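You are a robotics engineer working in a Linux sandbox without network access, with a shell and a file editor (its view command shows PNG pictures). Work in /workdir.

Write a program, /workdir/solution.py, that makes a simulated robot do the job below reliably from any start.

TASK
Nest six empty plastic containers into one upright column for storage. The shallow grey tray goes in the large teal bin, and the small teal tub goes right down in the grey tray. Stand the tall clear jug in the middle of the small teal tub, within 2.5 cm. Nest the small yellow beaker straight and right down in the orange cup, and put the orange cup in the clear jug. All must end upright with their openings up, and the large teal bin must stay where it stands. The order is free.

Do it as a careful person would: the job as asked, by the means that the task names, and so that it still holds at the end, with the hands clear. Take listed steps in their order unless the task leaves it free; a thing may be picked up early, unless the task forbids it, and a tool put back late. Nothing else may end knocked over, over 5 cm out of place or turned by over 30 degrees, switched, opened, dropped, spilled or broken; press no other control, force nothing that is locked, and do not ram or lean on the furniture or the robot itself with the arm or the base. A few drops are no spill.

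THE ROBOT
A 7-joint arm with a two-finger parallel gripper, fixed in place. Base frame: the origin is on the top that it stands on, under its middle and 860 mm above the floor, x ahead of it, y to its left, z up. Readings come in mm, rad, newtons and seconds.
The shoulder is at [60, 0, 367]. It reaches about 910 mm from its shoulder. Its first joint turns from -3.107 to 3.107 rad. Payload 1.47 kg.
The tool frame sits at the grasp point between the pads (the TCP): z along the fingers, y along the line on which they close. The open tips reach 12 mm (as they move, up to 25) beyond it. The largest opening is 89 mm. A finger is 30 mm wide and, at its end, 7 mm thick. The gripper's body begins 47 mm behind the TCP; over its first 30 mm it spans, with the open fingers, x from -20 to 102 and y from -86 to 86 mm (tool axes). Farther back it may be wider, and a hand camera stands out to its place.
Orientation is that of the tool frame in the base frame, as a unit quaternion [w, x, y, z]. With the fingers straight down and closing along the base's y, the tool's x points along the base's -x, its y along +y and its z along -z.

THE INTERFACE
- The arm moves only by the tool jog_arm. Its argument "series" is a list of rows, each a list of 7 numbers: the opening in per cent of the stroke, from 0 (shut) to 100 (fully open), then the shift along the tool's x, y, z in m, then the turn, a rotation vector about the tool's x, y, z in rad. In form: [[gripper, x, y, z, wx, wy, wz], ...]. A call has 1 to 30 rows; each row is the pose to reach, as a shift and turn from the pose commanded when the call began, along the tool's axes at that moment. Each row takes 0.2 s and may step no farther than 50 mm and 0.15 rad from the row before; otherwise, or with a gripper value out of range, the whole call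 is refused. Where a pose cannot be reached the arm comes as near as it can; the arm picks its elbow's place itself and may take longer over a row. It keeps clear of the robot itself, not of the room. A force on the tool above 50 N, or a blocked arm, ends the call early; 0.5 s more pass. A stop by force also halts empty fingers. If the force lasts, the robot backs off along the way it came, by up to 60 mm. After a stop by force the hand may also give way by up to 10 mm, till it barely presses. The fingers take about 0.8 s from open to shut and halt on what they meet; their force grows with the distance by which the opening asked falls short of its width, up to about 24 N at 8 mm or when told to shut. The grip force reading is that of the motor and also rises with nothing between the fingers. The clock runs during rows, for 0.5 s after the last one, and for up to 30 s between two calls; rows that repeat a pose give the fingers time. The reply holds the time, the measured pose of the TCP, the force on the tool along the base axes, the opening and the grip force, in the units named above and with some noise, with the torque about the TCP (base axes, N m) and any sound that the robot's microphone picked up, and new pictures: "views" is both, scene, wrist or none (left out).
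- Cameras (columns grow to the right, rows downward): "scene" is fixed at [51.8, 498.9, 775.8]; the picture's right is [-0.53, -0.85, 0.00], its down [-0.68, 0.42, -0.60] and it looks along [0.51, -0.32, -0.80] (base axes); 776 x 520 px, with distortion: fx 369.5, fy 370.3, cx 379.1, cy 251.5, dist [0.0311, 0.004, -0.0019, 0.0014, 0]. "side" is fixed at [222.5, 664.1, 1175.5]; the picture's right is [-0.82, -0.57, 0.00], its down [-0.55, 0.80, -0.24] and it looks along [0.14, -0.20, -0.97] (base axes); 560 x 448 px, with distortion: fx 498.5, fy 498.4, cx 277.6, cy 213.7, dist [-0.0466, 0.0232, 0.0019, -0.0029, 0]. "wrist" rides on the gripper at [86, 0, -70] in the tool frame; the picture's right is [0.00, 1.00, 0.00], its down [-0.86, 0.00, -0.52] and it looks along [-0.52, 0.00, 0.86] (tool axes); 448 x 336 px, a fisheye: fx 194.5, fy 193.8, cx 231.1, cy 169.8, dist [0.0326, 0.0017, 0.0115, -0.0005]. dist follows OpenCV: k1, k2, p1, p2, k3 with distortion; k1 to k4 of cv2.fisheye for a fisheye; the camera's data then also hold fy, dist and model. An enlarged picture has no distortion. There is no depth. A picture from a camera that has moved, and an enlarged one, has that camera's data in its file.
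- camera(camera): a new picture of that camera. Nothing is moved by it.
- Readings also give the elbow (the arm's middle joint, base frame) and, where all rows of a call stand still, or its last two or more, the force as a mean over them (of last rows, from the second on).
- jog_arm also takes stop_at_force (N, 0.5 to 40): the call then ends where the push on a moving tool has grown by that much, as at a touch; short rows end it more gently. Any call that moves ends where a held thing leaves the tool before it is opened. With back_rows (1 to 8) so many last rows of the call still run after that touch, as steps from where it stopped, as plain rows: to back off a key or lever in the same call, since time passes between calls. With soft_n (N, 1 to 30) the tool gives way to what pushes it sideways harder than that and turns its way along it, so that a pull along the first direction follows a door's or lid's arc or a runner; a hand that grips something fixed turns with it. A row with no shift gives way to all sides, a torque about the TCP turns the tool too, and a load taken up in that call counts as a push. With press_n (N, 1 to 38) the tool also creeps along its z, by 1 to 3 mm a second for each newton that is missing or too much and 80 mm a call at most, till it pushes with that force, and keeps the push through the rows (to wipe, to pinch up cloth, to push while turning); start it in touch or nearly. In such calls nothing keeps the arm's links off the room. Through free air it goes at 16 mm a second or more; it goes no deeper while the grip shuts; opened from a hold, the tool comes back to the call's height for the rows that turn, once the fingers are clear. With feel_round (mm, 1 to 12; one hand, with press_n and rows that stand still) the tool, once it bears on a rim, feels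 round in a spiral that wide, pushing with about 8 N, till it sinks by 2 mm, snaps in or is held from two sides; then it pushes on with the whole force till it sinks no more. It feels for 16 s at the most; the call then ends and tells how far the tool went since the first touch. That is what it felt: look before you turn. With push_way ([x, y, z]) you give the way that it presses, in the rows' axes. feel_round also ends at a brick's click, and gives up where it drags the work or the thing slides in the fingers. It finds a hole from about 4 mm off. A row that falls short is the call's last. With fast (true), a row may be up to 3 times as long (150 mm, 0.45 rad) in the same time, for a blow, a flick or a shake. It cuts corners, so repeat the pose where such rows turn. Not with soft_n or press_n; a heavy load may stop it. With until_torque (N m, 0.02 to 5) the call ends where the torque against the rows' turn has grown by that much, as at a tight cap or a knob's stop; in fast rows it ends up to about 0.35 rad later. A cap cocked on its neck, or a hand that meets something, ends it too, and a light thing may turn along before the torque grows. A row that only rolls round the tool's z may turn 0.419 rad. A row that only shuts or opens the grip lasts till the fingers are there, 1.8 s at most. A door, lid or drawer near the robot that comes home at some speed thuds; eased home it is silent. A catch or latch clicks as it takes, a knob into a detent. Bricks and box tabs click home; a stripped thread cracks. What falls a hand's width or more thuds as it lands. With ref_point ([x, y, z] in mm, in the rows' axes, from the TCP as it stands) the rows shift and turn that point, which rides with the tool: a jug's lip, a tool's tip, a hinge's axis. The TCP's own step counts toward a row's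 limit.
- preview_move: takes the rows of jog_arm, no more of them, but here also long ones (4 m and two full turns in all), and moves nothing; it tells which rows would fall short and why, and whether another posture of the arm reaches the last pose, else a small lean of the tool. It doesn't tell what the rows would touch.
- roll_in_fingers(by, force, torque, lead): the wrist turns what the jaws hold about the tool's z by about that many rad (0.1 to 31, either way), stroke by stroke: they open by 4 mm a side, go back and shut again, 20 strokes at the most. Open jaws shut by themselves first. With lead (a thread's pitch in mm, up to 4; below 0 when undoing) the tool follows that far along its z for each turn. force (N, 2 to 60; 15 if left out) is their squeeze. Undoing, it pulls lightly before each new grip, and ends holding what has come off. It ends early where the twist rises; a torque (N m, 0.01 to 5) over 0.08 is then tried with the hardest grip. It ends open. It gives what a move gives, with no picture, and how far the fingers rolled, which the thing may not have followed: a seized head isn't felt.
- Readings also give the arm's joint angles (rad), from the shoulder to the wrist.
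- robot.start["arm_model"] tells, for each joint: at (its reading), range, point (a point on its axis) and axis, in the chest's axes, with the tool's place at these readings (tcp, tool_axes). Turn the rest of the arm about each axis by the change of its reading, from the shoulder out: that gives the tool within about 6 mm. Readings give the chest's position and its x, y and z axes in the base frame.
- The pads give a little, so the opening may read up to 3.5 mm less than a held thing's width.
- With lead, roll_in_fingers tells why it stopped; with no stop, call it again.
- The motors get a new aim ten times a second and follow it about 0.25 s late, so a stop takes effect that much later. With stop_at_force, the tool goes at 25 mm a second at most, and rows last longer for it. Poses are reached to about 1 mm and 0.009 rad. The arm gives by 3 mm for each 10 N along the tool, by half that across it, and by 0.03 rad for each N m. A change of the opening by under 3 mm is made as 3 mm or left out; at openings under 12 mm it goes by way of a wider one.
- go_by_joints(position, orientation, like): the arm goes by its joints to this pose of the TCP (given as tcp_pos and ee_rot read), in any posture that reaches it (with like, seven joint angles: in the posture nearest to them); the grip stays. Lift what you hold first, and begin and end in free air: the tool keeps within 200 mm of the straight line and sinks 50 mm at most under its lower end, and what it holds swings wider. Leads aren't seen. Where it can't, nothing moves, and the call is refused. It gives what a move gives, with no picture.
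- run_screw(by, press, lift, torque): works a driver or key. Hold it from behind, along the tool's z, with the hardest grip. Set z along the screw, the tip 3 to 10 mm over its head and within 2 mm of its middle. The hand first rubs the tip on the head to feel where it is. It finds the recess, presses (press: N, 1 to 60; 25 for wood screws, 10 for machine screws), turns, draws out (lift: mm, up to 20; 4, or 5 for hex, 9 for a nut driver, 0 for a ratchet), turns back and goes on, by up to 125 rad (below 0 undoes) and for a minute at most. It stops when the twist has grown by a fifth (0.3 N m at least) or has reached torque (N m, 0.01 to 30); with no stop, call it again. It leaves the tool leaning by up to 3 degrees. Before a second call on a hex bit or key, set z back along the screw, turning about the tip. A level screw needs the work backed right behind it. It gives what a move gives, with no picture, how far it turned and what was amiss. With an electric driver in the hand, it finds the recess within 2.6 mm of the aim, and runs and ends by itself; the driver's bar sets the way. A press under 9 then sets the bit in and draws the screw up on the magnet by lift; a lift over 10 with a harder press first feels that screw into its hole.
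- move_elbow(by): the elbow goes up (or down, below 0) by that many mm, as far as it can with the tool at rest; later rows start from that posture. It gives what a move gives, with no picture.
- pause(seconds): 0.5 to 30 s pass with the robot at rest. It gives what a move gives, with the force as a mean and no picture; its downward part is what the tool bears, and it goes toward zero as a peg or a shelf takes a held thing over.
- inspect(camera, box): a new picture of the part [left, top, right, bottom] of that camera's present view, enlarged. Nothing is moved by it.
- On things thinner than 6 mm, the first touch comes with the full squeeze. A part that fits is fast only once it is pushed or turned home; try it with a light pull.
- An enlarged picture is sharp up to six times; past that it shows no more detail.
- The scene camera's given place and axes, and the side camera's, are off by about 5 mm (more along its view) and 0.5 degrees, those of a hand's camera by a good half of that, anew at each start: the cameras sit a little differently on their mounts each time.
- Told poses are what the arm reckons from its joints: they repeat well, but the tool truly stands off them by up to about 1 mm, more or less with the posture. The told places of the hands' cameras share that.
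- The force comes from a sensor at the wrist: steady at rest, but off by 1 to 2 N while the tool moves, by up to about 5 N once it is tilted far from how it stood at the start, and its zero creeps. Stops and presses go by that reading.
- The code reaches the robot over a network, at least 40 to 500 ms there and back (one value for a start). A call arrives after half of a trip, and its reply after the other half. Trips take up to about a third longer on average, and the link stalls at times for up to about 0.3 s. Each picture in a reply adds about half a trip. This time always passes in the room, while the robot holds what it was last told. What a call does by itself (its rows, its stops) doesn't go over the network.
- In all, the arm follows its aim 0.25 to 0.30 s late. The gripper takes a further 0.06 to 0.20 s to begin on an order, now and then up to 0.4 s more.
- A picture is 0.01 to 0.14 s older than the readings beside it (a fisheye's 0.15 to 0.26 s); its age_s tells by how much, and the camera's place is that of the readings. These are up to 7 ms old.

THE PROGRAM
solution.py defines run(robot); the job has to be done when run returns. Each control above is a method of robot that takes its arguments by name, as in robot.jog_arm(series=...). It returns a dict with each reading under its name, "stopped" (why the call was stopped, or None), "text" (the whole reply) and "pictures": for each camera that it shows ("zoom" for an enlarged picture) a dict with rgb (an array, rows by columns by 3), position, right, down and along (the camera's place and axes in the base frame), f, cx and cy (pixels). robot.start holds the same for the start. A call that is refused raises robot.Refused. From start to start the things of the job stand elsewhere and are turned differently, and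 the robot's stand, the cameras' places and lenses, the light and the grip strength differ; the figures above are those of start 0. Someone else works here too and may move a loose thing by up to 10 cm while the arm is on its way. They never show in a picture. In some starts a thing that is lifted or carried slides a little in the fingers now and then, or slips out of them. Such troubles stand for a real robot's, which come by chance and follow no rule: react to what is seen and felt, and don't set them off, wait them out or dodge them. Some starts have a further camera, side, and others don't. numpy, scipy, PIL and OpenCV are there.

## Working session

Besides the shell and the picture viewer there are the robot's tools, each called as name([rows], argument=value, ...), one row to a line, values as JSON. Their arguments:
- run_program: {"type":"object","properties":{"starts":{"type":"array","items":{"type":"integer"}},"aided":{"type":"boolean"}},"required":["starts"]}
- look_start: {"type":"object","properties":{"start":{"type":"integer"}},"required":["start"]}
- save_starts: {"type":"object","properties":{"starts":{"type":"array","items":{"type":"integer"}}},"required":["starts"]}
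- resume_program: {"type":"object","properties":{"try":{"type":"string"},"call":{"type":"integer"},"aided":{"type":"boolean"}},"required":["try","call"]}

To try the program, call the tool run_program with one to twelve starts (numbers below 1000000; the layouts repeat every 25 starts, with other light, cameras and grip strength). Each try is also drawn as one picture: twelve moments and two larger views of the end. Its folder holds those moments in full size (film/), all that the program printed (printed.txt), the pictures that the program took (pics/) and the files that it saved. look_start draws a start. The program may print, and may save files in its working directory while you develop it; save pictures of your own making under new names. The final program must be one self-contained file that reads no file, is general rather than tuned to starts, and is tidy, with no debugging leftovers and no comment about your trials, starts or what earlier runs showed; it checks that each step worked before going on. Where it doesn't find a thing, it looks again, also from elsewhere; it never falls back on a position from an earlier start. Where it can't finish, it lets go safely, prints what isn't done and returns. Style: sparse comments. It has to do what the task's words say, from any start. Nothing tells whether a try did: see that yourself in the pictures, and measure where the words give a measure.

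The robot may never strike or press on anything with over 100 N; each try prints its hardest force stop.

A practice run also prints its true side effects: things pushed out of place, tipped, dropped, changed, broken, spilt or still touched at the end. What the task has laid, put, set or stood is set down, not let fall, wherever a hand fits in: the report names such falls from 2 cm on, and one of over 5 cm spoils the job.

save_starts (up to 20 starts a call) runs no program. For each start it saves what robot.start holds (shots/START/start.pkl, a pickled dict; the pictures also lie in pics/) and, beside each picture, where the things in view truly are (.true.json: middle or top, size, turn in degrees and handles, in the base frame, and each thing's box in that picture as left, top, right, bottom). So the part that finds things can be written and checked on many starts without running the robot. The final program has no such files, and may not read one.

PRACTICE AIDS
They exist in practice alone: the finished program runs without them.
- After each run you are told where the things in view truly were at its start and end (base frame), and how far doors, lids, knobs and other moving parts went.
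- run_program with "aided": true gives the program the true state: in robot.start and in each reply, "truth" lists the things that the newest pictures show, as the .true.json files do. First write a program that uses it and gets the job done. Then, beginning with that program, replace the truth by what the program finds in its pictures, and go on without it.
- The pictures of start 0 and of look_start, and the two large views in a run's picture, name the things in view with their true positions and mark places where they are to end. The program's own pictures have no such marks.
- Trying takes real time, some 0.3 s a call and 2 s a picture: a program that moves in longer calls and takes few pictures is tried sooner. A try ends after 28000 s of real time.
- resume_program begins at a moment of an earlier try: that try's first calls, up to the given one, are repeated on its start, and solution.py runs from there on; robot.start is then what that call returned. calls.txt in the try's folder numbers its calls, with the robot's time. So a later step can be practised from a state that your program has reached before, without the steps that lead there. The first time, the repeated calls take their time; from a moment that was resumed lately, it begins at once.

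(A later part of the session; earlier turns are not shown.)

```bash
cd /workdir && cat src/a_geom.py src/b_plan.py
```

```text
"""Nest six containers: beaker in cup, cup in jug, tray in bin, tub in tray, jug in tub.

Lengths are in mm and poses are 4x4 matrices in the base frame. A container's
frame sits at the middle of its underside, with z towards its opening.
"""
from collections import namedtuple
from contextlib import suppress
from functools import lru_cache
from itertools import combinations_with_replacement, product

import cv2
import numpy as np
from scipy.linalg import eigvalsh
from scipy.ndimage import correlate1d, maximum_filter1d
from scipy.spatial.transform import Rotation

DEG = np.pi / 180
WALL = 3.0
FLOOR = 4.0
TAPER = 3 * DEG
STROKE = 89.0
SHOULDER = np.array([60.0, 0.0, 367.0])
UPPER_ARM, FOREARM = 298.0, 351.0
WRIST_RANGE = (135.0, 642.0)
ELBOW_ROOM = 105.0
MAX_ROLL = 140 * DEG
MAX_SLANT = 57 * DEG
PLATE = (np.array([-137.0, -130.0, 64.0]), np.array([142.0, 217.0, 100.0]))
PEDESTAL = 113.0
POLE = np.array([-100.0, 175.0, 0.0])
CAMERA = np.array([86.0, 0.0, -70.0])
FINGERS_DOWN = np.diag([1.0, -1.0, -1.0, 1.0])
UP = np.array([0.0, 0.0, 1.0])


class Trouble(Exception):
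    """A step did not go as planned and has to be tried afresh."""


class NoWay(Trouble):
    """No clear pose or route was found."""


class Short(Trouble):
    """The arm did not get to where it was sent."""


class Lost(Exception):
    """The job cannot go on."""


# ---------------------------------------------------------------- poses

def shift(x=0.0, y=0.0, z=0.0):
    T = np.eye(4)
    T[:3, 3] = x, y, z
    return T


def turn(x=0.0, y=0.0, z=0.0):
    T = np.eye(4)
    T[:3, :3] = cv2.Rodrigues(np.array([x, y, z], float))[0]
    return T


def inv(T):
    return np.linalg.inv(T)


def apply(T, points):
    return points @ T[:3, :3].T + T[:3, 3]


def rotvec(T):
    return Rotation.from_matrix(T[:3, :3]).as_rotvec()


def wrap(angle):
    return (angle + np.pi) % (2 * np.pi) - np.pi


def unit(v):
    return v / (np.linalg.norm(v, axis=-1, keepdims=True) + 1e-12)


def apart(A, B):
    """Distance and angle between two poses."""
    return np.linalg.norm(A[:3, 3] - B[:3, 3]), np.linalg.norm(rotvec(inv(A) @ B))


def slant(T):
    return np.arccos(np.clip(T[2, 2], -1, 1))


def heading(T):
    """The turn about the vertical that is left when the slant is taken out."""
    return np.arctan2(T[1, 0] - T[0, 1], T[0, 0] + T[1, 1])


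def upright(T):
    return shift(*T[:3, 3]) @ turn(z=heading(T))


def lying(T):
    return slant(T) > 60 * DEG


def blend(A, B, t):
    T = A @ turn(*(t * rotvec(inv(A) @ B)))
    T[:3, 3] = (1 - t) * A[:3, 3] + t * B[:3, 3]
    return T


def polar(T):
    x, y = T[:2, 3] - SHOULDER[:2]
    return np.hypot(x, y), np.arctan2(y, x)


def roll(tool):
    """How far the hand's camera is turned from pointing away from the base."""
    return wrap(heading(tool @ FINGERS_DOWN) - polar(tool)[1])


def posture(tool):
    """How far the wrist is from the shoulder, and how near the elbow may swing to the pole behind it."""
    axis = tool[:3, 2]
    wrist = tool[:3, 3] - 247 * axis - SHOULDER
    wrist -= 76 * unit(wrist - (wrist @ axis) * axis)
    d = np.linalg.norm(wrist)
    bend = np.arccos(np.clip((UPPER_ARM ** 2 + d ** 2 - FOREARM ** 2) / (2 * UPPER_ARM * d), -1, 1))
    back = -UPPER_ARM * np.cos(np.arcsin(wrist[2] / d) + bend)
    r, azimuth = polar(shift(*POLE))
    aside = max(0, abs(wrap(np.arctan2(-wrist[1], -wrist[0]) - azimuth)) - 25 * DEG)
    return d, np.hypot(r - back * np.cos(aside), back * np.sin(aside))


# ---------------------------------------------------------------- shapes

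class Shape:
    """An open container: a rounded box, or a tapered round one if it has no width."""

    def __init__(self, colour, length, width, height):
        self.colour, self.height = colour, height
        self.round = width is None
        self.half = np.array([length, width or length]) / 2
        self.corner = length / 2 if self.round else 7.0
        self.taper = np.tan(TAPER) if self.round else 0.0
        self.wall = WALL + 0.05 * self.corner if self.round else WALL
        self.span = self.corner if self.round else np.linalg.norm(self.half)
        self.surface = np.vstack([self.ring(z, self.taper * (z - height), 12)[0]
                                  for z in np.linspace(0, height, 2 + height // 30)])

    def ring(self, z, grow=0.0, spacing=4.0):
        """Points round the outline at height z, and their outward normals."""
        if self.round:
            a = np.linspace(0, 2 * np.pi, int(2 * np.pi * self.corner / spacing), endpoint=False)
            normals = np.stack([np.cos(a), np.sin(a), 0 * a], 1)
            return normals * (self.corner + grow) + [0, 0, z], normals
        points, normals = [], []
        for k in range(4):
            out, along = turn(z=k * np.pi / 2)[:3, :2].T
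            reach = self.half[1 - k % 2] - self.corner + min(grow, 0)
            for s in np.linspace(-reach, reach, int(2 * reach / spacing) + 1):
                points.append(out * (self.half[k % 2] + grow) + along * s + [0, 0, z])
                normals.append(out)
        return np.array(points), np.array(normals)

    def middle(self, T):
        return apply(T, np.array([0, 0, self.height / 2]))

    def on_side(self, x, y, yaw):
        """The pose of a round container that lies here on the bench, with its opening towards yaw."""
        level = self.corner - self.taper * self.height / 2 - 1
        return shift(x, y, level) @ turn(z=yaw) @ turn(y=np.pi / 2 - TAPER) @ shift(z=-self.height / 2)

    def outside(self, points):
        """Level distance of points from the outer wall; negative within it."""
        q = np.abs(points[..., :2]) - (self.half - self.corner)
        d = np.linalg.norm(np.maximum(q, 0), axis=-1) + np.minimum(q.max(-1), 0) - self.corner
        return d + self.taper * (self.height - np.clip(points[..., 2], 0, self.height))

    def distance(self, points):
        d, z = self.outside(points), points[..., 2]

        def slab(side, top):
            up = np.abs(z - top / 2) - top / 2
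            return np.hypot(np.maximum(side, 0), np.maximum(up, 0)) + np.minimum(np.maximum(side, up), 0)

        return np.minimum(slab(np.abs(d + self.wall / 2) - self.wall / 2, self.height), slab(d, FLOOR))


SHAPES = {
    "bin": Shape("teal", 300, 200, 60),
    "tray": Shape("grey", 190, 150, 40),
    "tub": Shape("teal", 170, 130, 60),
    "jug": Shape("blue", 110, None, 150),
    "cup": Shape("orange", 70, None, 80),
    "beaker": Shape("yellow", 60, None, 70),
}
STEPS = [("beaker", "cup"), ("cup", "jug"), ("tray", "bin"), ("tub", "tray"), ("jug", "tub")]
SMALL = ("cup", "beaker")


def holds(outer, inner, poses):
    """Whether one container stands within another, directly or not."""
    if outer == inner or outer not in poses or inner not in poses:
        return False
    local = (inv(poses[outer]) @ poses[inner])[:3, 3]
    return SHAPES[inner].span < SHAPES[outer].span and SHAPES[outer].outside(local) < -15 and -8 < local[2] < 40


def around(name, poses):
    """The poses of all but this container and its contents."""
    return {n: T for n, T in poses.items() if n != name and not holds(name, n, poses)}


def hidden(points, eye, poses):
    """Which points lie behind the robot's base plate, or behind a wall or the floor of these containers."""
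    behind = np.zeros(len(points), bool)
    for z in (PLATE[0][2], PLATE[1][2]):
        through = points + (eye - points) * (z - points[:, 2:]) / (eye[2] - points[:, 2:])
        behind |= (points[:, 2] < z) & ((through > PLATE[0] - 3) & (through < PLATE[1] + 3)).all(1)
    for name, T in poses.items():
        shape, back = SHAPES[name], inv(T)
        start, end = apply(back, points), apply(back, eye)
        low, high = (np.clip((z - start[:, 2]) / (end[2] - start[:, 2]), 0, 1) for z in (0, shape.height))
        t = np.linspace(low, high, 10).T[..., None]
        d = shape.outside(start[:, None] * (1 - t) + end * t)
        behind |= (low != high) & (d.min(1) < 4) & ((d.max(1) > -shape.wall) | (start[:, 2] < 0))
    return behind


# ---------------------------------------------------------------- the hand

def linkage(opening):
    """Angle of a knuckle, and y and z of the joint that carries its finger."""
    angle = np.arcsin((opening / 2 - 9) / 55)
    return angle, 35 + 55 * np.sin(angle), 55 * np.cos(angle) - 90.9


def tip(opening):
    return linkage(opening)[2] + 60.5


@lru_cache(maxsize=None)
def hand_points(opening):
    """Points on the surface of the hand, in the tool frame."""
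    def line(a, b, spacing):
        return np.linspace(a, b, int(np.linalg.norm(np.subtract(a, b)) / spacing) + 2)

    angle, y, z = linkage(opening)
    bend = [(35 + 55.5 * np.sin(angle + a), 55.5 * np.cos(angle + a) - 90.9) for a in (0.42, 0.52)]
    profiles = [((-15, 0, 15), [(y - 26, z + 20), (y - 26, z + 60.5), (y - 19.7, z + 60.5), (y - 19.7, z + 20)]),
                ((-8, 8), [(y - 13.5, z + 50), (y - 13.5, z + 20), (y - 10, z + 18.5), (y + 4, z + 4),
                           *bend, (45, -90)])]
    half = [(x, *p) for xs, corners in profiles for x in xs
            for a, b in zip(corners, corners[1:]) for p in line(a, b, 5)]
    for depth, dx, dy in ((-47, 17, 42), (-55, 20, 49), (-80, 25, 50), (-110, 31, 48), (-150, 38, 38),
                          (-200, 42, 42), (-250, 45, 45)):
        corners = [(-dx, 0), (-dx, dy - 6), (6 - dx, dy), (dx - 6, dy), (dx, dy - 6), (dx, 0)]
        half += [(*p, depth) for a, b in zip(corners, corners[1:]) for p in line(a, b, 15)]
    brackets = [((-52, -80), (-52, -125)), ((-30, -80), (-52, -80)), ((70, -78), (100, -60)),
                ((100, -60), (116, -88)), ((70, -78), (85, -104)), ((85, -95), (35, -130))]
    half += [(p[0], w, p[1]) for a, b in brackets for p in line(a, b, 10) for w in (5, 16)]
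    half = np.array(half)
    return np.vstack([half, half * [1, -1, 1]])


def clearance(points, poses):
    """Least distance from the points to the containers and the robot's stand."""
    low, high = PLATE
    beyond = np.maximum(low - points, points - high)
    least = (np.linalg.norm(np.maximum(beyond, 0), axis=1) + np.minimum(beyond.max(1), 0)).min()
    column, pedestal = np.hypot(*(points - SHOULDER)[:, :2].T) - 60, np.hypot(*points[:, :2].T) - PEDESTAL
    least = min(least, np.where(points[:, 2] < low[2], pedestal, column).min())
    for name, T in poses.items():
        shape = SHAPES[name]
        local = (points - T[:3, 3]) @ T[:3, :3]
        local = local[(local[:, 2] < shape.height + 60) & (np.abs(local[:, :2]).max(1) < shape.half[0] + 60)]
        if len(local):
            least = min(least, shape.distance(local).min())
    return min(least, 60.0)


def hand_clearance(tool, opening, poses, side=UP):
    """Clearance of the hand as it comes to this pose in a straight line from that side."""
    points = apply(tool, hand_points(round(opening)))
    return min(4 * (points[:, 2].min() - 3), clearance(np.vstack([points + d * side for d in (0, 12, 30, 70)]), poses))


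# ---------------------------------------------------------------- planning

# The opening to approach with, the widths of a good grip, the opening to let go with, and the tips' depth.
Jaws = namedtuple("Jaws", "wide least most loose depth")
JAWS = {
    "beaker": Jaws(78, 54, 62, 65, 10),
    "cup": Jaws(27, 5, 17, 18, 13),
    "jug": Jaws(32, 1.5, 9, 16, 32),
    "tub": Jaws(26, 1.5, 5.5, 12, 20),
    "tray": Jaws(28, 1.5, 5.5, 12, 27),
}
TILTS = np.array([0, 4, -4, 8, -8, 14, -14, 21, -21, 28, -28, 35, -35]) * DEG
TURNS = np.arange(0, 360, 15) * DEG


class Grip:
    """A way to take a container: the tool's pose as it shuts, that in the container's frame, and whence it comes."""

    def __init__(self, tool, hold, jaws, cost, side=UP):
        self.tool, self.hold, self.jaws, self.cost, self.side = tool, hold, jaws, cost, side
        self.seat = None

    def off(self, gap=22.0):
        """The pose on the way in at which the tips are this far from the container."""
        return shift(*self.side * (self.jaws.depth + gap)) @ self.tool

    def clearance(self, poses):
        return hand_clearance(self.tool, self.jaws.wide, poses, self.side)


def fingers(depth, tilt, width, flip=0):
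    """The tool with its tips this far below a rim, tilted about the line on which they close."""
    return shift(z=-depth) @ turn(y=tilt) @ turn(z=flip * np.pi) @ FINGERS_DOWN @ shift(z=-tip(width))


def strain(tool):
    """How near a pose is to the arm's limits; infinite beyond them."""
    (d, room), rolled = posture(tool), roll(tool)
    reached = WRIST_RANGE[0] <= d <= WRIST_RANGE[1] and room >= ELBOW_ROOM
    if not reached or abs(rolled) > MAX_ROLL or slant(tool @ FINGERS_DOWN) > MAX_SLANT:
        return np.inf
    excess = [rolled / (127 * DEG), max(0, d - 605, 165 - d) / 13, max(0, d - 632) / 3, max(0, 135 - room) / 20]
    return np.square(excess).sum()


def crowding(gap, wanted):
    return np.inf if gap < 0.3 else 12 * (max(0, wanted - gap) / wanted) ** 2


def lying_grips(name, T, tilts=range(35, 150, 10), awkward=True):
    """Grips on a round container on its side, at these angles to its axis.

    They come from above and go across it near its rim. Awkward ones may also come along the fingers, and go across
    it near its foot or from end to end.
    """
    shape = SHAPES[name]
    levels = [(shape.height - 24, 4, 0), (16, 7, 5)][:1 + awkward]
    ways = [(shift(z=z) @ turn(y=-tilt * DEG), 2 * shape.corner - less, 13, (0, 8, -8), cost)
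            for tilt, (z, less, cost) in product(tilts, levels)]
    if awkward:
        ways.append((shift(z=shape.height / 2) @ turn(y=-np.pi / 2) @ turn(z=np.pi / 2), shape.height, -6,
                     range(-45, 46, 15), 8))
    down = np.arctan2(-T[2, 1], -T[2, 0])
    for (frame, width, depth, spins, cost), flip in product(ways, (0, 1)):
        hold = frame @ fingers(depth, 0, width, flip)
        jaws = Jaws(min(STROKE, width + 18), width - 9, width + 6, min(STROKE, width + 12), 45)
        for spin in spins:
            tool = T @ turn(z=down + spin * DEG) @ hold
            cramped = np.clip(WRIST_RANGE[0] - posture(shift(z=110) @ tool)[0], 0, 25)
            effort = cost + cramped + abs(spin) / 8 + (slant(tool @ FINGERS_DOWN) / (35 * DEG)) ** 2
            yield Grip(tool, hold, jaws, effort)
            if awkward:
                yield Grip(tool, hold, jaws, effort + 2, -tool[:3, 2])


def standing_grips(name, T):
    """Grips across the beaker's rim, and on a wall of the others."""
    shape, jaws = SHAPES[name], JAWS[name]
    depth = jaws.depth
    if name == "beaker":
        for tilt in TILTS:
            hold = shift(z=shape.height) @ fingers(depth, tilt, 58)
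            for yaw in TURNS:
                yield Grip(T @ turn(z=yaw) @ hold, hold, jaws, (tilt / (8 * DEG)) ** 2)
    elif shape.round:
        radius = 28.5 if name == "cup" else shape.corner - 3
        for tilt, flip in product(TILTS, (0, 1)):
            hold = shift(0, -radius, shape.height) @ turn(x=TAPER) @ fingers(depth, tilt, 5, flip)
            for yaw in TURNS:
                yield Grip(T @ turn(z=yaw) @ hold, hold, jaws, (tilt / ((5 if name == "cup" else 12) * DEG)) ** 2)
    else:
        # A leaning hand tips the box up on its near edge as it shuts, which adds reach.
        for k, s, flip, tilt, lean in product(range(4), range(-60, 61, 15), (0, 1), np.arange(-42, 43, 7) * DEG,
                                              np.arange(0, 46, 5) * DEG):
            corner = 15 * np.sin(abs(tilt))
            deep = min(depth - corner * (0.3 if name == "tray" else 0.6),
                       shape.height - corner - (4 + (jaws.wide / 2 + 6) * np.sin(lean)) / np.cos(lean))
            if deep < 13 or abs(s) > shape.half[k % 2] - 28:
                continue
            foot = turn(z=k * np.pi / 2) @ shift(s, shape.half[1 - k % 2] - WALL / 2)
            pinch = shift(z=shape.height) @ fingers(deep, tilt, WALL, flip)
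            tipped = shift(y=(deep / 2 - shape.height) * np.sin(lean)) @ turn(x=-lean)
            cost = (s / 25) ** 2 + (tilt / (16 * DEG)) ** 2 + (lean / (12 * DEG)) ** 2 + ((depth - deep) / 5) ** 2
            yield Grip(T @ foot @ tipped @ pinch, foot @ pinch, jaws, cost)


def lowest_in_jug(hold):
    """The lowest pose of the held cup in the jug's frame, leaning so that the hand follows it in."""
    points = np.vstack([SHAPES["cup"].surface, apply(hold, hand_points(JAWS["cup"].loose))])
    points = points[points[:, 2] < 200]
    jug, options = SHAPES["jug"], []
    for lean, side in product((8, 10, 12), range(-4, 8)):
        T = shift(0, side, 80) @ turn(x=-lean * DEG) @ shift(z=-40)
        placed, drop = apply(T, points), 0
        while (gap := jug.distance(placed - [0, 0, drop + 1]).min()) > 1.2:
            drop += max(1, int(gap - 1.2))
        options.append((drop, -abs(side - 3), shift(z=-drop) @ T))
    return max(options, key=lambda option: option[:2])[2]


def free_spots(name, poses):
    """The roomiest places on the stretch of bench between the containers, each with a cost."""
    shape, others, spots = SHAPES[name], around(name, poses), []
    here = shape.middle(poses[name])[:2]
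    for (A, B), share in product(combinations_with_replacement(others.values(), 2), np.arange(0.05, 1, 0.1)):
        T = shift(*(here + share * ((A + B)[:2, 3] / 2 - here)))
        if not any(holds(n, name, {n: P, name: T}) for n, P in others.items()):
            spots.append((share + crowding(clearance(apply(T, shape.surface), others) - 12, 48), *T[:2, 3]))
    apart_spots = {(x // 30, y // 30): (cost, x, y) for cost, x, y in sorted(spots, reverse=True)}
    return sorted(apart_spots.values())[:12]


def bench_seats(name, poses):
    """Upright poses on the bench and, as a last resort, lying ones from which the container can be stood up."""
    others, options = around(name, poses), []
    for (cost, x, y), yaw in product(free_spots(name, poses), TURNS):
        T = SHAPES[name].on_side(x, y, yaw)
        grips = [(grip.cost + strain(grip.tool), grip) for grip in lying_grips(name, T, [55], awkward=False)][::3]
        ease = [effort + crowding(grip.clearance(others) - 6, 20) for effort, grip in grips if effort < np.inf]
        options += [(shift(x, y) @ turn(z=yaw), cost), (T, 30 + cost + min(ease, default=np.inf))]
    return options


def seats(name, into, hold, poses):
    """Poses in which the held container may be let go, each with a cost."""
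    floor = poses[into] @ shift(z=FLOOR)
    if name == "tray":
        for u, v, flip in product(range(-42, 43, 7), (0, 6, -6, 12, -12), (0, np.pi)):
            T = floor @ shift(u, v) @ turn(z=flip)
            yield T, (u / 40) ** 2 + (v / 9) ** 2 + max(0, polar(T)[0] - 680) / 20
    elif name == "tub":
        for flip in (0, np.pi):
            yield floor @ turn(z=flip), 0.0
    else:
        inner = shift(z=FLOOR)
        if name == "cup":
            inner = lowest_in_jug(hold)
        elif name == "beaker":
            lowest = apply(hold, hand_points(58))[:, 2].min()
            inner = shift(z=max(FLOOR, SHAPES["cup"].height - lowest))
        for yaw in TURNS:
            yield poses[into] @ turn(z=yaw) @ inner, 0.0


def best_seat(name, into, hold, loose, poses, near=None):
    """The cheapest seat, as (cost, pose of the container); into is a container's name or a list of seats.

    Given the tool's present pose as near, seats close to it are favoured and may lean a little for reach.
    """
    snug = name in SMALL
    others = {n: T for n, T in around(name, poses).items() if not (snug and n == into)}
    options = seats(name, into, hold, poses) if isinstance(into, str) else into
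    ranked = []
    for (T, cost), lean in product(options, (0,) if snug or near is None else (0, 2, 4)):
        azimuth = polar(T)[1]
        T = T @ turn(*T[:3, :3].T @ [np.sin(azimuth), -np.cos(azimuth), 0] * lean * DEG)
        cost += lean ** 2 + strain(T @ hold) + strain(shift(z=70) @ T @ hold)
        if near is not None:
            cost += 0.3 * (roll(T @ hold) - roll(near)) ** 2 + min(2, level_gap(T @ hold, near) / 5)
        ranked.append((cost, T))
    best = (np.inf, None)
    for cost, T in sorted(ranked, key=lambda entry: entry[0]):
        if cost >= best[0]:
            break
        cost += crowding(hand_clearance(T @ hold, loose, others), 14 if snug else 8)
        if cost < best[0]:
            best = (cost, T)
    return best


def best_grip(name, into, poses, tried):
    """The cheapest grip that also lets the container be seated; those tried before are avoided."""
    others, ranked = around(name, poses), []
    rim = apply(poses[name], SHAPES[name].ring(SHAPES[name].height, 0, 12)[0])
    for grip in (lying_grips if lying(poses[name]) else standing_grips)(name, poses[name]):
        grip.cost += strain(grip.tool)
        if grip.cost < np.inf:
            near = [apart(grip.tool, tool) for tool in tried]
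            grip.cost += 15 * sum(d < 25 and angle < 0.4 for d, angle in near)
            ranked.append(grip)
    best, best_cost, seated = None, np.inf, {}
    for grip in sorted(ranked, key=lambda g: g.cost):
        if grip.cost >= best_cost:
            break
        cost = grip.cost + crowding(grip.clearance(others), 14) + crowding(grip.clearance({name: poses[name]}), 5)
        cost += 20 * max(0, hidden(rim, apply(grip.off(), CAMERA), others).mean() - 0.3)
        if cost >= best_cost:
            continue
        key = grip.hold.round(3).tobytes()
        if key not in seated:
            seated[key] = best_seat(name, into, grip.hold, grip.jaws.loose, poses)
        if cost + seated[key][0] < best_cost:
            best, best_cost = grip, cost + seated[key][0]
            best.seat = seated[key][1]
    if best is None:
        raise NoWay(f"there is no way to grip the {name}")
    return best


def route(start, start_roll, goal, height):
    """Three legs, up, across and down, that swing round the base at no less than this height."""
    def parts(T, rolled):
        r, azimuth = polar(T)
        level = T @ FINGERS_DOWN
        swing = rotvec(turn(z=-heading(level)) @ level)
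        return np.array([r, azimuth, T[2, 3], rolled, swing[0], swing[1]])

    def build(r, azimuth, z, rolled, sx, sy):
        out = np.array([np.cos(azimuth), np.sin(azimuth), 0])
        T = turn(z=azimuth + rolled) @ turn(sx, sy) @ FINGERS_DOWN
        T[:3, 3] = SHOULDER * [1, 1, 0] + r * out + [0, 0, z]
        for _ in range(100):
            d, room = posture(T)
            if WRIST_RANGE[0] - 3 <= d <= WRIST_RANGE[1] + 1 and room >= ELBOW_ROOM - 3:
                break
            T[:3, 3] += out * (-2 if d > WRIST_RANGE[1] else 2)
        return T

    a, b = parts(start, start_roll), parts(goal, roll(goal))
    over_a, over_b = a.copy(), b.copy()
    over_a[2], over_b[2] = max(a[2], height), max(b[2], height)
    legs = []
    for p, q in ((a, over_a), (over_a, over_b), (over_b, b)):
        size = np.abs((q - p) * [1, max(p[0], q[0]), 1, 150, 250, 250]).max()
        if size > 0.01:
            legs.append([build(*(p + (q - p) * t)) for t in np.linspace(0, 1, int(size / 20) + 2)[1:]])
    return legs


def safe_route(start, start_roll, goal, points, poses, least_height=0.0):
    """The lowest route on which these points, which ride with the tool, stay clear."""
    def gap(T):
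        placed = apply(T, points)
        return min(clearance(placed, poses), placed[:, 2].min() - 5)

    at_ends = min(gap(start), gap(goal)) - 2
    lowest = max(least_height, min(start[2, 3], goal[2, 3]))
    for margin, height in product((25, 10, 2), np.arange(lowest, max(480, lowest + 1), 15)):
        legs = route(start, start_roll, goal, height)
        if all(gap(T) >= (min(margin, at_ends) if min(level_gap(T, start), level_gap(T, goal)) < 30 else margin)
               for leg in legs for T in leg):
            return legs
    raise NoWay("there is no clear way")


def way_out(tool, points, poses):
    """The nearest pose, level with this one, from which points that ride with the tool can go straight up."""
    placed = apply(tool, points)

    def cost(move):
        across = clearance(np.vstack([placed + share * move for share in (0.3, 0.6)]), poses)
        up = clearance(np.vstack([placed + move + [0, 0, h] for h in (0, 25, 50, 80)]), poses)
        return np.linalg.norm(move) / 10 + max(0, 12 - up) + 3 * max(0, -across)

    moves = [np.array([d * np.cos(a), d * np.sin(a), 4]) for d, a in product(range(0, 81, 8), TURNS[::2])]
    return shift(*min(moves, key=cost)) @ tool


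def rake(name, poses):
    """Poses of the shut fingers that rake a lying container out from under the base plate.

    They come along the plate's edge to the side on which it sticks out farther, and draw that side outward.
    """
    shape, T, others = SHAPES[name], poses[name], around(name, poses)
    x, y, _ = shape.middle(T)
    side = np.argmin([y - PLATE[0][1], PLATE[1][0] - x, PLATE[1][1] - y]) - 1
    edge = shift(x, y) @ turn(z=side * np.pi / 2)
    surface = apply(inv(edge) @ T, shape.surface)
    corner = max((surface[pick(surface[:, 1])] for pick in (np.argmin, np.argmax)), key=lambda point: point[0])
    out, way = edge[:3, 0], -np.sign(corner[1]) * edge[:3, 1]
    for reach, tilt in product(range(-15, 6, 2), np.array([40, 30]) * DEG):
        blade = edge @ shift(corner[0] + reach, corner[1], 5 + 15 * np.sin(tilt)) @ fingers(0, tilt, 0)
        stroke = [shift(*a * way + b * out) @ blade for a, b in ((-18, 0), (-8, 0), (12, 12), (45, 50))]
        if all(strain(tool) < np.inf and clearance(apply(tool, hand_points(0)), others) > 3 for tool in stroke):
            return [way_out(stroke[0], hand_points(0), poses)] + stroke
    raise NoWay(f"the {name} lies out of reach under the base plate")


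def level_gap(A, B):
    return np.linalg.norm((A - B)[:2, 3]) + 100 * apart(A, B)[1]


def viewpoint(name, T, poses, rolled):
    """A tool pose from which the hand's camera sees the container's rim from above, past the fingers."""
    shape = SHAPES[name]
    rim = shape.middle(T) + [0, 0, shape.height / 2]
    out = turn(z=polar(T)[1])
    options = []
    for distance in (max(210, 2.6 * shape.span) + extra for extra in (0, 40, 80, 140)):
        spread = np.arctan(shape.span / distance)
        for tilt, aside in product(np.arange(-30, 46, 5) * DEG, np.arange(4, 37, 4) * DEG):
            tool = out @ turn(y=-tilt) @ turn(z=rolled) @ FINGERS_DOWN
            sight = tool[:3, :3] @ [-np.sin(aside), 0, np.cos(aside)]
            tool[:3, 3] = rim - distance * sight - tool[:3, :3] @ CAMERA
            cost = (np.arccos(-sight[2]) / (15 * DEG)) ** 2 + distance / 60 + (tilt / (30 * DEG)) ** 2
            cost += (max(0, aside + spread - 38 * DEG) + 3 * max(0, spread - aside - 15 * DEG)) / (4 * DEG)
            options.append((cost + strain(tool), tool))
    for cost, tool in sorted(options, key=lambda option: option[0]):
        if cost < np.inf and tool[2, 3] > 195 and hand_clearance(tool, STROKE, poses) > 30:
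            return tool
    raise NoWay(f"the {name} cannot be viewed")
```

```bash
cd /workdir && cat src/c_vision.py src/d_arm.py
```

```text
# ---------------------------------------------------------------- seeing

# Per colour: weights on red, green and blue whose least sum is its tint, and the share of the brightness that counts.
TINTS = {
    "teal": ([[-1.0, 0.5, 0.5]], 0.20),
    "grey": ([[-0.65, 0.0, 1.0], [0.8, 0.0, -0.36]], 0.15),
    "blue": ([[-0.15, -0.85, 1.0]], -0.03),
    "orange": ([[1.0, -1.0, -0.3]], 0.15),
    "yellow": ([[-0.5, 1.5, -1.25]], 0.22),
}
# Corners of a lip's cross-section, outward from the wall and up from the rim.
BEAD = np.array([[-3.2, -1.7], [-2.7, -0.5], [-1.6, 0.0], [-0.5, -0.5], [0.0, -1.7]])
BEVEL = np.array([[-2.1, -1.3], [-1.3, 0.1], [3.1, -3.6]])
LIPS = {"cup": BEVEL, "beaker": BEVEL, "jug": np.array([[0.0, -3.6], [-0.2, -0.3], [3.3, -3.5]])}


def tint(rgb, colour):
    return (rgb @ np.float32(TINTS[colour][0]).T).min(-1)


def likeness(rgb, colour):
    share = tint(rgb, colour) / (rgb.max(-1) + 20)
    return np.clip(0.5 + (share - TINTS[colour][1]) / 0.12, 0, 1)


class View:
    """A picture with its camera. What lies outside the lens or behind these points of the hand is NaN."""

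    def __init__(self, picture, mount=np.eye(4), hand=np.zeros((0, 3))):
        self.lens = picture
        told = np.eye(4)
        told[:3] = np.column_stack([picture[key] for key in ("right", "down", "along", "position")])
        self.pose = told @ mount
        self.rgb = cv2.GaussianBlur(np.float32(picture["rgb"][..., :3]), (0, 0), 0.6)
        shown = np.ones(self.rgb.shape[:2], np.uint8)
        if picture.get("model") == "fisheye":
            lit = cv2.findNonZero(np.uint8(cv2.blur(self.rgb.max(-1), (5, 5)) > 12))
            shown = cv2.erode(cv2.fillConvexPoly(shown * 0, cv2.convexHull(lit), 1), np.ones((11, 11), np.uint8))
        hand = hand[(hand - self.eye) @ self.pose[:3, 2] > 30]
        for (u, v), distance in zip(self.project(hand), np.linalg.norm(hand - self.eye, axis=1)):
            cv2.circle(shown, (int(u), int(v)), int(6 * picture["f"] / distance), 0, -1)
        self.rgb[shown == 0] = np.nan

    @property
    def eye(self):
        return self.pose[:3, 3]

    def project(self, points):
        x, y, z = np.moveaxis(apply(inv(self.pose), points), -1, 0)
        k = self.lens.get("dist")
        if self.lens.get("model") == "fisheye":
            r = np.hypot(x, y) + 1e-9
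            angle = np.minimum(np.arctan2(r, z), 1.7)
            stretch = angle * np.polyval([*k[::-1], 1], angle ** 2) / r
            a, b = x * stretch, y * stretch
        else:
            a, b = x / np.maximum(z, 1e-3), y / np.maximum(z, 1e-3)
            if k is not None:
                r = np.minimum(a * a + b * b, 2.5)
                stretch = np.polyval([k[4], k[1], k[0], 1], r) + 2 * (k[2] * b + k[3] * a)
                a, b = a * stretch + k[3] * r, b * stretch + k[2] * r
        f = self.lens["f"]
        return np.stack([f * a + self.lens["cx"], self.lens.get("fy", f) * b + self.lens["cy"]], -1)

    def sample(self, points):
        """Colours at a grid of points; NaN outside the picture."""
        pixels = np.float32(np.clip(self.project(points), -10, 9999))
        return cv2.remap(self.rgb, pixels, None, cv2.INTER_LINEAR, borderValue=(np.nan,) * 3)


def upright_edges(name, T, view):
    """The rim, foot and floor of a container that is seen from above."""
    shape, eye = SHAPES[name], apply(inv(T), view.eye)
    foot, out = shape.ring(0, 0, max(2.5, shape.span / 25))
    section = LIPS.get(name, BEAD)
    lip = foot[:, None] + out[:, None] * section[:, :1] + UP * (shape.height + section[:, 1:])

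    def across(points):
        return unit(np.cross(points - eye, np.cross(UP, out)))

    def beyond(a, b):
        return ((a - eye) * across(b)).sum(1)

    extent = (lip * across(lip.mean(1))[:, None]).sum(2)
    outer, inner = (lip[np.arange(len(lip)), pick(extent, 1)] for pick in (np.argmax, np.argmin))
    bottom = foot - out * (shape.taper * shape.height + 0.6) + UP * 0.5
    floor = foot - out * 4.4 + UP * 5.5
    backed = beyond(bottom, outer) > 1
    clear, everywhere = name == "jug", np.ones(len(foot), bool)
    through = floor + (eye - floor) * (shape.height - FLOOR) / (eye[2] - FLOOR)
    edges = [(outer, 1, ~backed | clear, everywhere), (inner, -1, everywhere & clear, everywhere),
             (bottom, 1, everywhere, (beyond(bottom, outer) > 3) & (not clear)),
             (floor, 1, ~everywhere, (shape.outside(through) < -WALL - 4) & (not shape.round))]
    points = apply(T, np.vstack([p[shown] for p, _, _, shown in edges]))
    ways = np.vstack([sign * across(p)[shown] for p, sign, _, shown in edges]) @ T[:3, :3].T
    return points, ways, np.concatenate([kind[shown] for _, _, kind, shown in edges])


def lying_edges(name, T, view):
    """The silhouette of a round container on its side."""
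    shape = SHAPES[name]
    rings = [shape.ring(0.5, -shape.taper * shape.height - 0.6), shape.ring(shape.height, -1.3),
             shape.ring(shape.height - 3.6, 1.0)]
    corners = apply(T, np.vstack([ring for ring, _ in rings]))
    corners = corners[cv2.convexHull(np.float32(view.project(corners)), returnPoints=False)[:, 0]]
    sides = [np.linspace(a, b, int(np.linalg.norm(b - a) / 2.5) + 2) for a, b in zip(corners, np.roll(corners, -1, 0))]
    points, along = np.vstack([side[:-1] for side in sides]), np.vstack([np.diff(side, axis=0) for side in sides])
    return points, unit(np.cross(along, points - view.eye)), np.ones(len(points), bool)


def outline(name, T, view, others):
    """The container's edges in view: points, the way across each from its bright side, and which are tint edges."""
    points, ways, tinted = (lying_edges if lying(T) else upright_edges)(name, T, view)
    keep = np.isfinite(view.sample(points[None])[0, :, 0]) & ~hidden(points, view.eye, others)
    keep &= points[:, 2] > -20
    return points[keep], ways[keep], tinted[keep]


def contrast(view, colour, points, ways, tinted, offsets):
    """How clearly an edge of this colour shows at each offset across each expected edge."""
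    along = np.cross(unit(points - view.eye), ways)
    lines = points[:, None] + ways[:, None] * offsets[:, None]
    rgb = sum(view.sample(lines + s * along[:, None]) for s in (-1, 0, 1)) / 3
    pixel = np.median(np.linalg.norm(points - view.eye, axis=1)) / view.lens["f"]
    step = offsets[1] - offsets[0]
    width = max(0.7, 0.8 * pixel, step) / step
    taps = np.arange(-int(2.5 * width), int(2.5 * width) + 1)
    side = np.maximum(-taps, 0) * np.exp(-0.5 * (taps / width) ** 2)
    before, after = (correlate1d(rgb, w / side.sum(), axis=1, mode="nearest") for w in (side, side[::-1]))
    fall = np.where(tinted[:, None], tint(before, colour) - tint(after, colour), (before - after).mean(-1))
    level = (before + after).max(-1) / 2 + 40
    inward = int(width + 0.5)
    alike = maximum_filter1d(np.nan_to_num(likeness(before, colour)), 2 * inward + 1, origin=inward)
    return np.nan_to_num(np.maximum(fall, 0) / level), alike


class Fit:
    """A container's pose fitted to its edges in a view.

    It may shift along and turn about the axes of frame; slack says how readily, in mm at its edge.
    """

    def __init__(self, name, T, view, others, frame, slack, span):
        self.name, self.start, self.view, self.others, self.frame = name, T, view, others, frame
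        self.lever = SHAPES[name].span
        self.slack, self.change = np.array(slack, float), np.zeros(6)
        self.support = self.count = 0
        while span >= 2:
            self.search(np.flatnonzero(self.slack >= 50), span)
            self.search(np.flatnonzero((self.slack >= 10) & (self.slack < 50)), 2 * span)
            span /= 2.5
        for window in (2.0, 1.2, 1.2):
            self.refine(window)

    @property
    def pose(self):
        moved = shift(*self.change[:3]) @ turn(*self.change[3:] / self.lever)
        return self.frame @ moved @ inv(self.frame) @ self.start

    def merit(self):
        return self.support ** 2 * self.count

    def scan(self, offsets):
        """For each edge point: a pixel's size there, how it moves with the pose, and what shows across it."""
        points, ways, tinted = outline(self.name, self.pose, self.view, self.others)
        if len(points) < 10:
            return None
        pixel = np.linalg.norm(points - self.view.eye, axis=1) / self.view.lens["f"]
        local, way = apply(inv(self.frame), points) - self.change[:3], ways @ self.frame[:3, :3]
        slopes = np.hstack([way, np.cross(local, way) / self.lever])
        return pixel, slopes, *contrast(self.view, SHAPES[self.name].colour, points, ways, tinted, offsets)

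    def search(self, axes, span):
        step = max(0.4, span / 16) if self.slack[axes].max(initial=0) >= 50 else max(0.4, span / 40)
        if not len(axes) or not (scan := self.scan(step * np.arange(-40, 41))):
            return
        _, slopes, fall, alike = scan
        merit = maximum_filter1d(alike * fall / (fall + 0.12), 3)
        grid = np.array(list(product(np.linspace(-span, span, 15), repeat=len(axes))))
        places = np.clip(np.rint(grid @ slopes[:, axes].T / step).astype(int) + 40, 0, 80)
        scores = merit[np.arange(len(merit)), places].mean(1) - 0.02 * np.linalg.norm(grid, axis=1) / span
        self.change[axes] += grid[scores.argmax()]

    def refine(self, window):
        offsets = 0.25 * np.arange(-32, 33)
        self.support = self.count = 0
        if not (scan := self.scan(offsets)):
            return
        pixel, slopes, fall, alike = scan
        width = window * np.maximum(1, pixel)
        crest = (fall >= maximum_filter1d(fall, 5)) * fall * alike
        best = (crest * np.exp(-0.5 * (offsets / width[:, None]) ** 2)).argmax(1)
        strength, miss = crest[np.arange(len(best)), best], offsets[best]
        weights = (strength / (strength + 0.1)) ** 2 / (1 + (2 * miss / width) ** 2) / (0.5 + pixel) ** 2
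        self.change += np.linalg.solve(slopes.T @ (weights[:, None] * slopes) + np.diag(self.slack ** -2),
                                       slopes.T @ (weights * miss) - self.change / self.slack ** 2)
        # Support is the share of edges found, among those that fix the least certain direction.
        found = (strength > 0.03) & (np.abs(miss) < 1.3 * width)
        level = slopes[:, np.argsort(self.slack[:3])[1:]]
        self.support = eigvalsh(level[found].T @ level[found] + 3 * np.eye(2), level.T @ level + 5 * np.eye(2))[0]
        self.count = len(miss)


def patch(name, view, centre):
    """The middle of what has the container's colour, in the level plane round this point."""
    steps = np.arange(-60, 61, 3)
    plane = centre + np.dstack(np.meshgrid(steps, steps, 0))
    weight = np.nan_to_num(likeness(view.sample(plane), SHAPES[name].colour))[..., None] ** 2 + 1e-4
    return (plane * weight).sum((0, 1)) / weight.sum()


def rim_edges(name, view, plane):
    """For each of TURNS, a map of the edges of the container's colour that face that way in this plane."""
    colour, small, large = SHAPES[name].colour, np.ones((3, 3), np.uint8), np.ones((7, 7), np.uint8)
    rgb = view.sample(plane)
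    gate = cv2.erode(np.float32(np.isfinite(rgb[..., 0])), large)
    rgb = cv2.GaussianBlur(np.nan_to_num(rgb), (0, 0), 0.7)
    shade = tint(rgb, colour)
    if name == "jug":
        shade = 2 * cv2.morphologyEx(shade, cv2.MORPH_TOPHAT, large)
    else:
        gate *= cv2.dilate(cv2.erode(likeness(rgb, colour), small), large)
    gx, gy = (-cv2.Sobel(shade, cv2.CV_32F, k, 1 - k) / 4 / (rgb.max(-1) + 40) for k in (1, 0))
    size = np.hypot(gx, gy) + 1e-6
    merit = gate * size / (size + 0.1)
    facing = (np.maximum((gx * c + gy * s) / size, 0) for c, s in np.float32([np.cos(TURNS), np.sin(TURNS)]).T)
    return np.array([cv2.dilate(merit * (f * f) * (f * f), small) for f in facing])


def candidates(name, views, centre=(500, 0), reach=(500, 900), count=3, cell=3.0):
    """The likeliest upright poses of a container in this part of the bench, best first."""
    shape = SHAPES[name]
    xs, ys = (np.arange(c - r, c + r, cell) for c, r in zip(centre, reach))
    plane = np.dstack([*np.meshgrid(xs, ys), np.full((len(ys), len(xs)), shape.height)])
    maps = sum(rim_edges(name, view, plane) for view in views)
    pad = int(shape.span / cell) + 3
    maps = np.pad([cv2.GaussianBlur(m, (0, 0), 1) for m in maps], ((0, 0), (pad, pad), (pad, pad)))
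    points, normals = shape.ring(0, 3 if shape.round else 0, shape.span / 7)
    yaws = [0] if shape.round else np.arange(0, 180, 4) * DEG
    scores = np.zeros((len(yaws), len(ys), len(xs)), np.float32)
    for score, yaw in zip(scores, yaws):
        ways = np.rint((np.arctan2(normals[:, 1], normals[:, 0]) + yaw) / TURNS[1]).astype(int) % len(TURNS)
        for way, (i, j, _) in zip(ways, np.rint(apply(turn(z=yaw), points) / cell).astype(int) + pad):
            score += maps[way, j:j + len(ys), i:i + len(xs)] / len(points)
    best, found = scores.max(0), []
    for _ in range(count):
        j, i = np.unravel_index(best.argmax(), best.shape)
        found.append(shift(xs[i], ys[j]) @ turn(z=yaws[scores[:, j, i].argmax()]))
        cv2.circle(best, (int(i), int(j)), int(25 / cell), -1, -1)
    return found


# ---------------------------------------------------------------- the arm

class Arm:
    def __init__(self, robot):
        self.robot = robot
        self.reading = robot.start
        self.aim = self.pose
        self.opening = STROKE
        self.holding = False

    @property
    def pose(self):
        w, x, y, z = self.reading["ee_rot"]
        T = shift(*self.reading["tcp_pos"])
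        T[:3, :3] = Rotation.from_quat([x, y, z, w]).as_matrix()
        return T

    @property
    def width(self):
        return self.reading["gripper_width"]

    @property
    def roll(self):
        """The hand's roll, on the side of the last joint's stop where that joint is now."""
        last = self.reading["joint angles"][6]
        return wrap(roll(self.aim) + last) - last

    def send(self, poses, **options):
        """Runs through the poses, one a row; returns why the arm stopped early, if it did."""
        for first in range(0, len(poses), 30):
            part, back = poses[first:first + 30], inv(self.aim)
            rows = [[100 * self.opening / STROKE, *((back @ T)[:3, 3] / 1000), *rotvec(back @ T)] for T in part]
            self.reading = self.robot.jog_arm(series=np.array(rows).tolist(), **options)
            stopped = self.reading["stopped"]
            # Rows count from the commanded pose, which is only known through the measured one.
            off, angle = apart(part[-1], self.pose)
            self.aim = blend(part[-1], self.pose, 1 if stopped or off > 4 or angle > 0.04 else 0.3)
            if self.holding and (self.width < 1 or "left the tool" in (stopped or "")):
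                self.holding = False
                raise Trouble("the load slipped out of the fingers")
            if stopped or off > 12 or angle > 0.08:
                return stopped
        return None

    def follow(self, legs, step=40.0):
        """Follows each leg with a soft start and stop, at up to step mm a row."""
        rows, here = [], self.aim
        for leg in legs:
            way = [here] + leg
            lengths = [max(d / step, angle / (0.0033 * step), 1e-6) for d, angle in map(apart, way, way[1:])]
            marks = np.concatenate([[0], np.cumsum(lengths)])
            speeds = [0.25, 0.6] + [1.0] * max(0, int(np.ceil(marks[-1] - 1.7))) + [0.6, 0.25]
            for s in np.cumsum(speeds) / sum(speeds) * marks[-1]:
                k = min(np.searchsorted(marks, s, "right"), len(way) - 1) - 1
                rows.append(blend(way[k], way[k + 1], (s - marks[k]) / lengths[k]))
            here = leg[-1]
        stopped = self.send(rows + [here])
        if stopped:
            raise Trouble(stopped)
        off, angle = apart(here, self.pose)
        if off > 5 or angle > 0.05:
            raise Short("the arm fell short")

    def move(self, goal, step=25.0):
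        self.follow([[goal]], step)

    def square_up(self):
        """Brings the elbow over the line of reach, where it keeps clear of the stand. The hand must be high up."""
        x, y, z, w = Rotation.from_matrix(self.aim[:3, :3]).as_quat()
        with suppress(self.robot.Refused):
            self.reading = self.robot.go_by_joints(position=self.aim[:3, 3].tolist(), orientation=[w, x, y, z],
                                                   like=[polar(self.aim)[1], -0.3, 0, 2.0, 0, 1.3, 0])
            self.aim = self.pose

    def feel(self, goal, step=4.0, force=4.0):
        """Goes straight to the goal, unless it touches something first; returns whether it did."""
        off, angle = apart(self.aim, goal)
        count = int(max(off / step, angle / 0.03)) + 1
        way = [blend(self.aim, goal, k / count) for k in range(1, count + 1)]
        return self.send(way, stop_at_force=force) is not None

    def jaws(self, opening):
        self.opening = float(np.clip(opening, 0, STROKE))
        self.send([self.aim] * 2)
```

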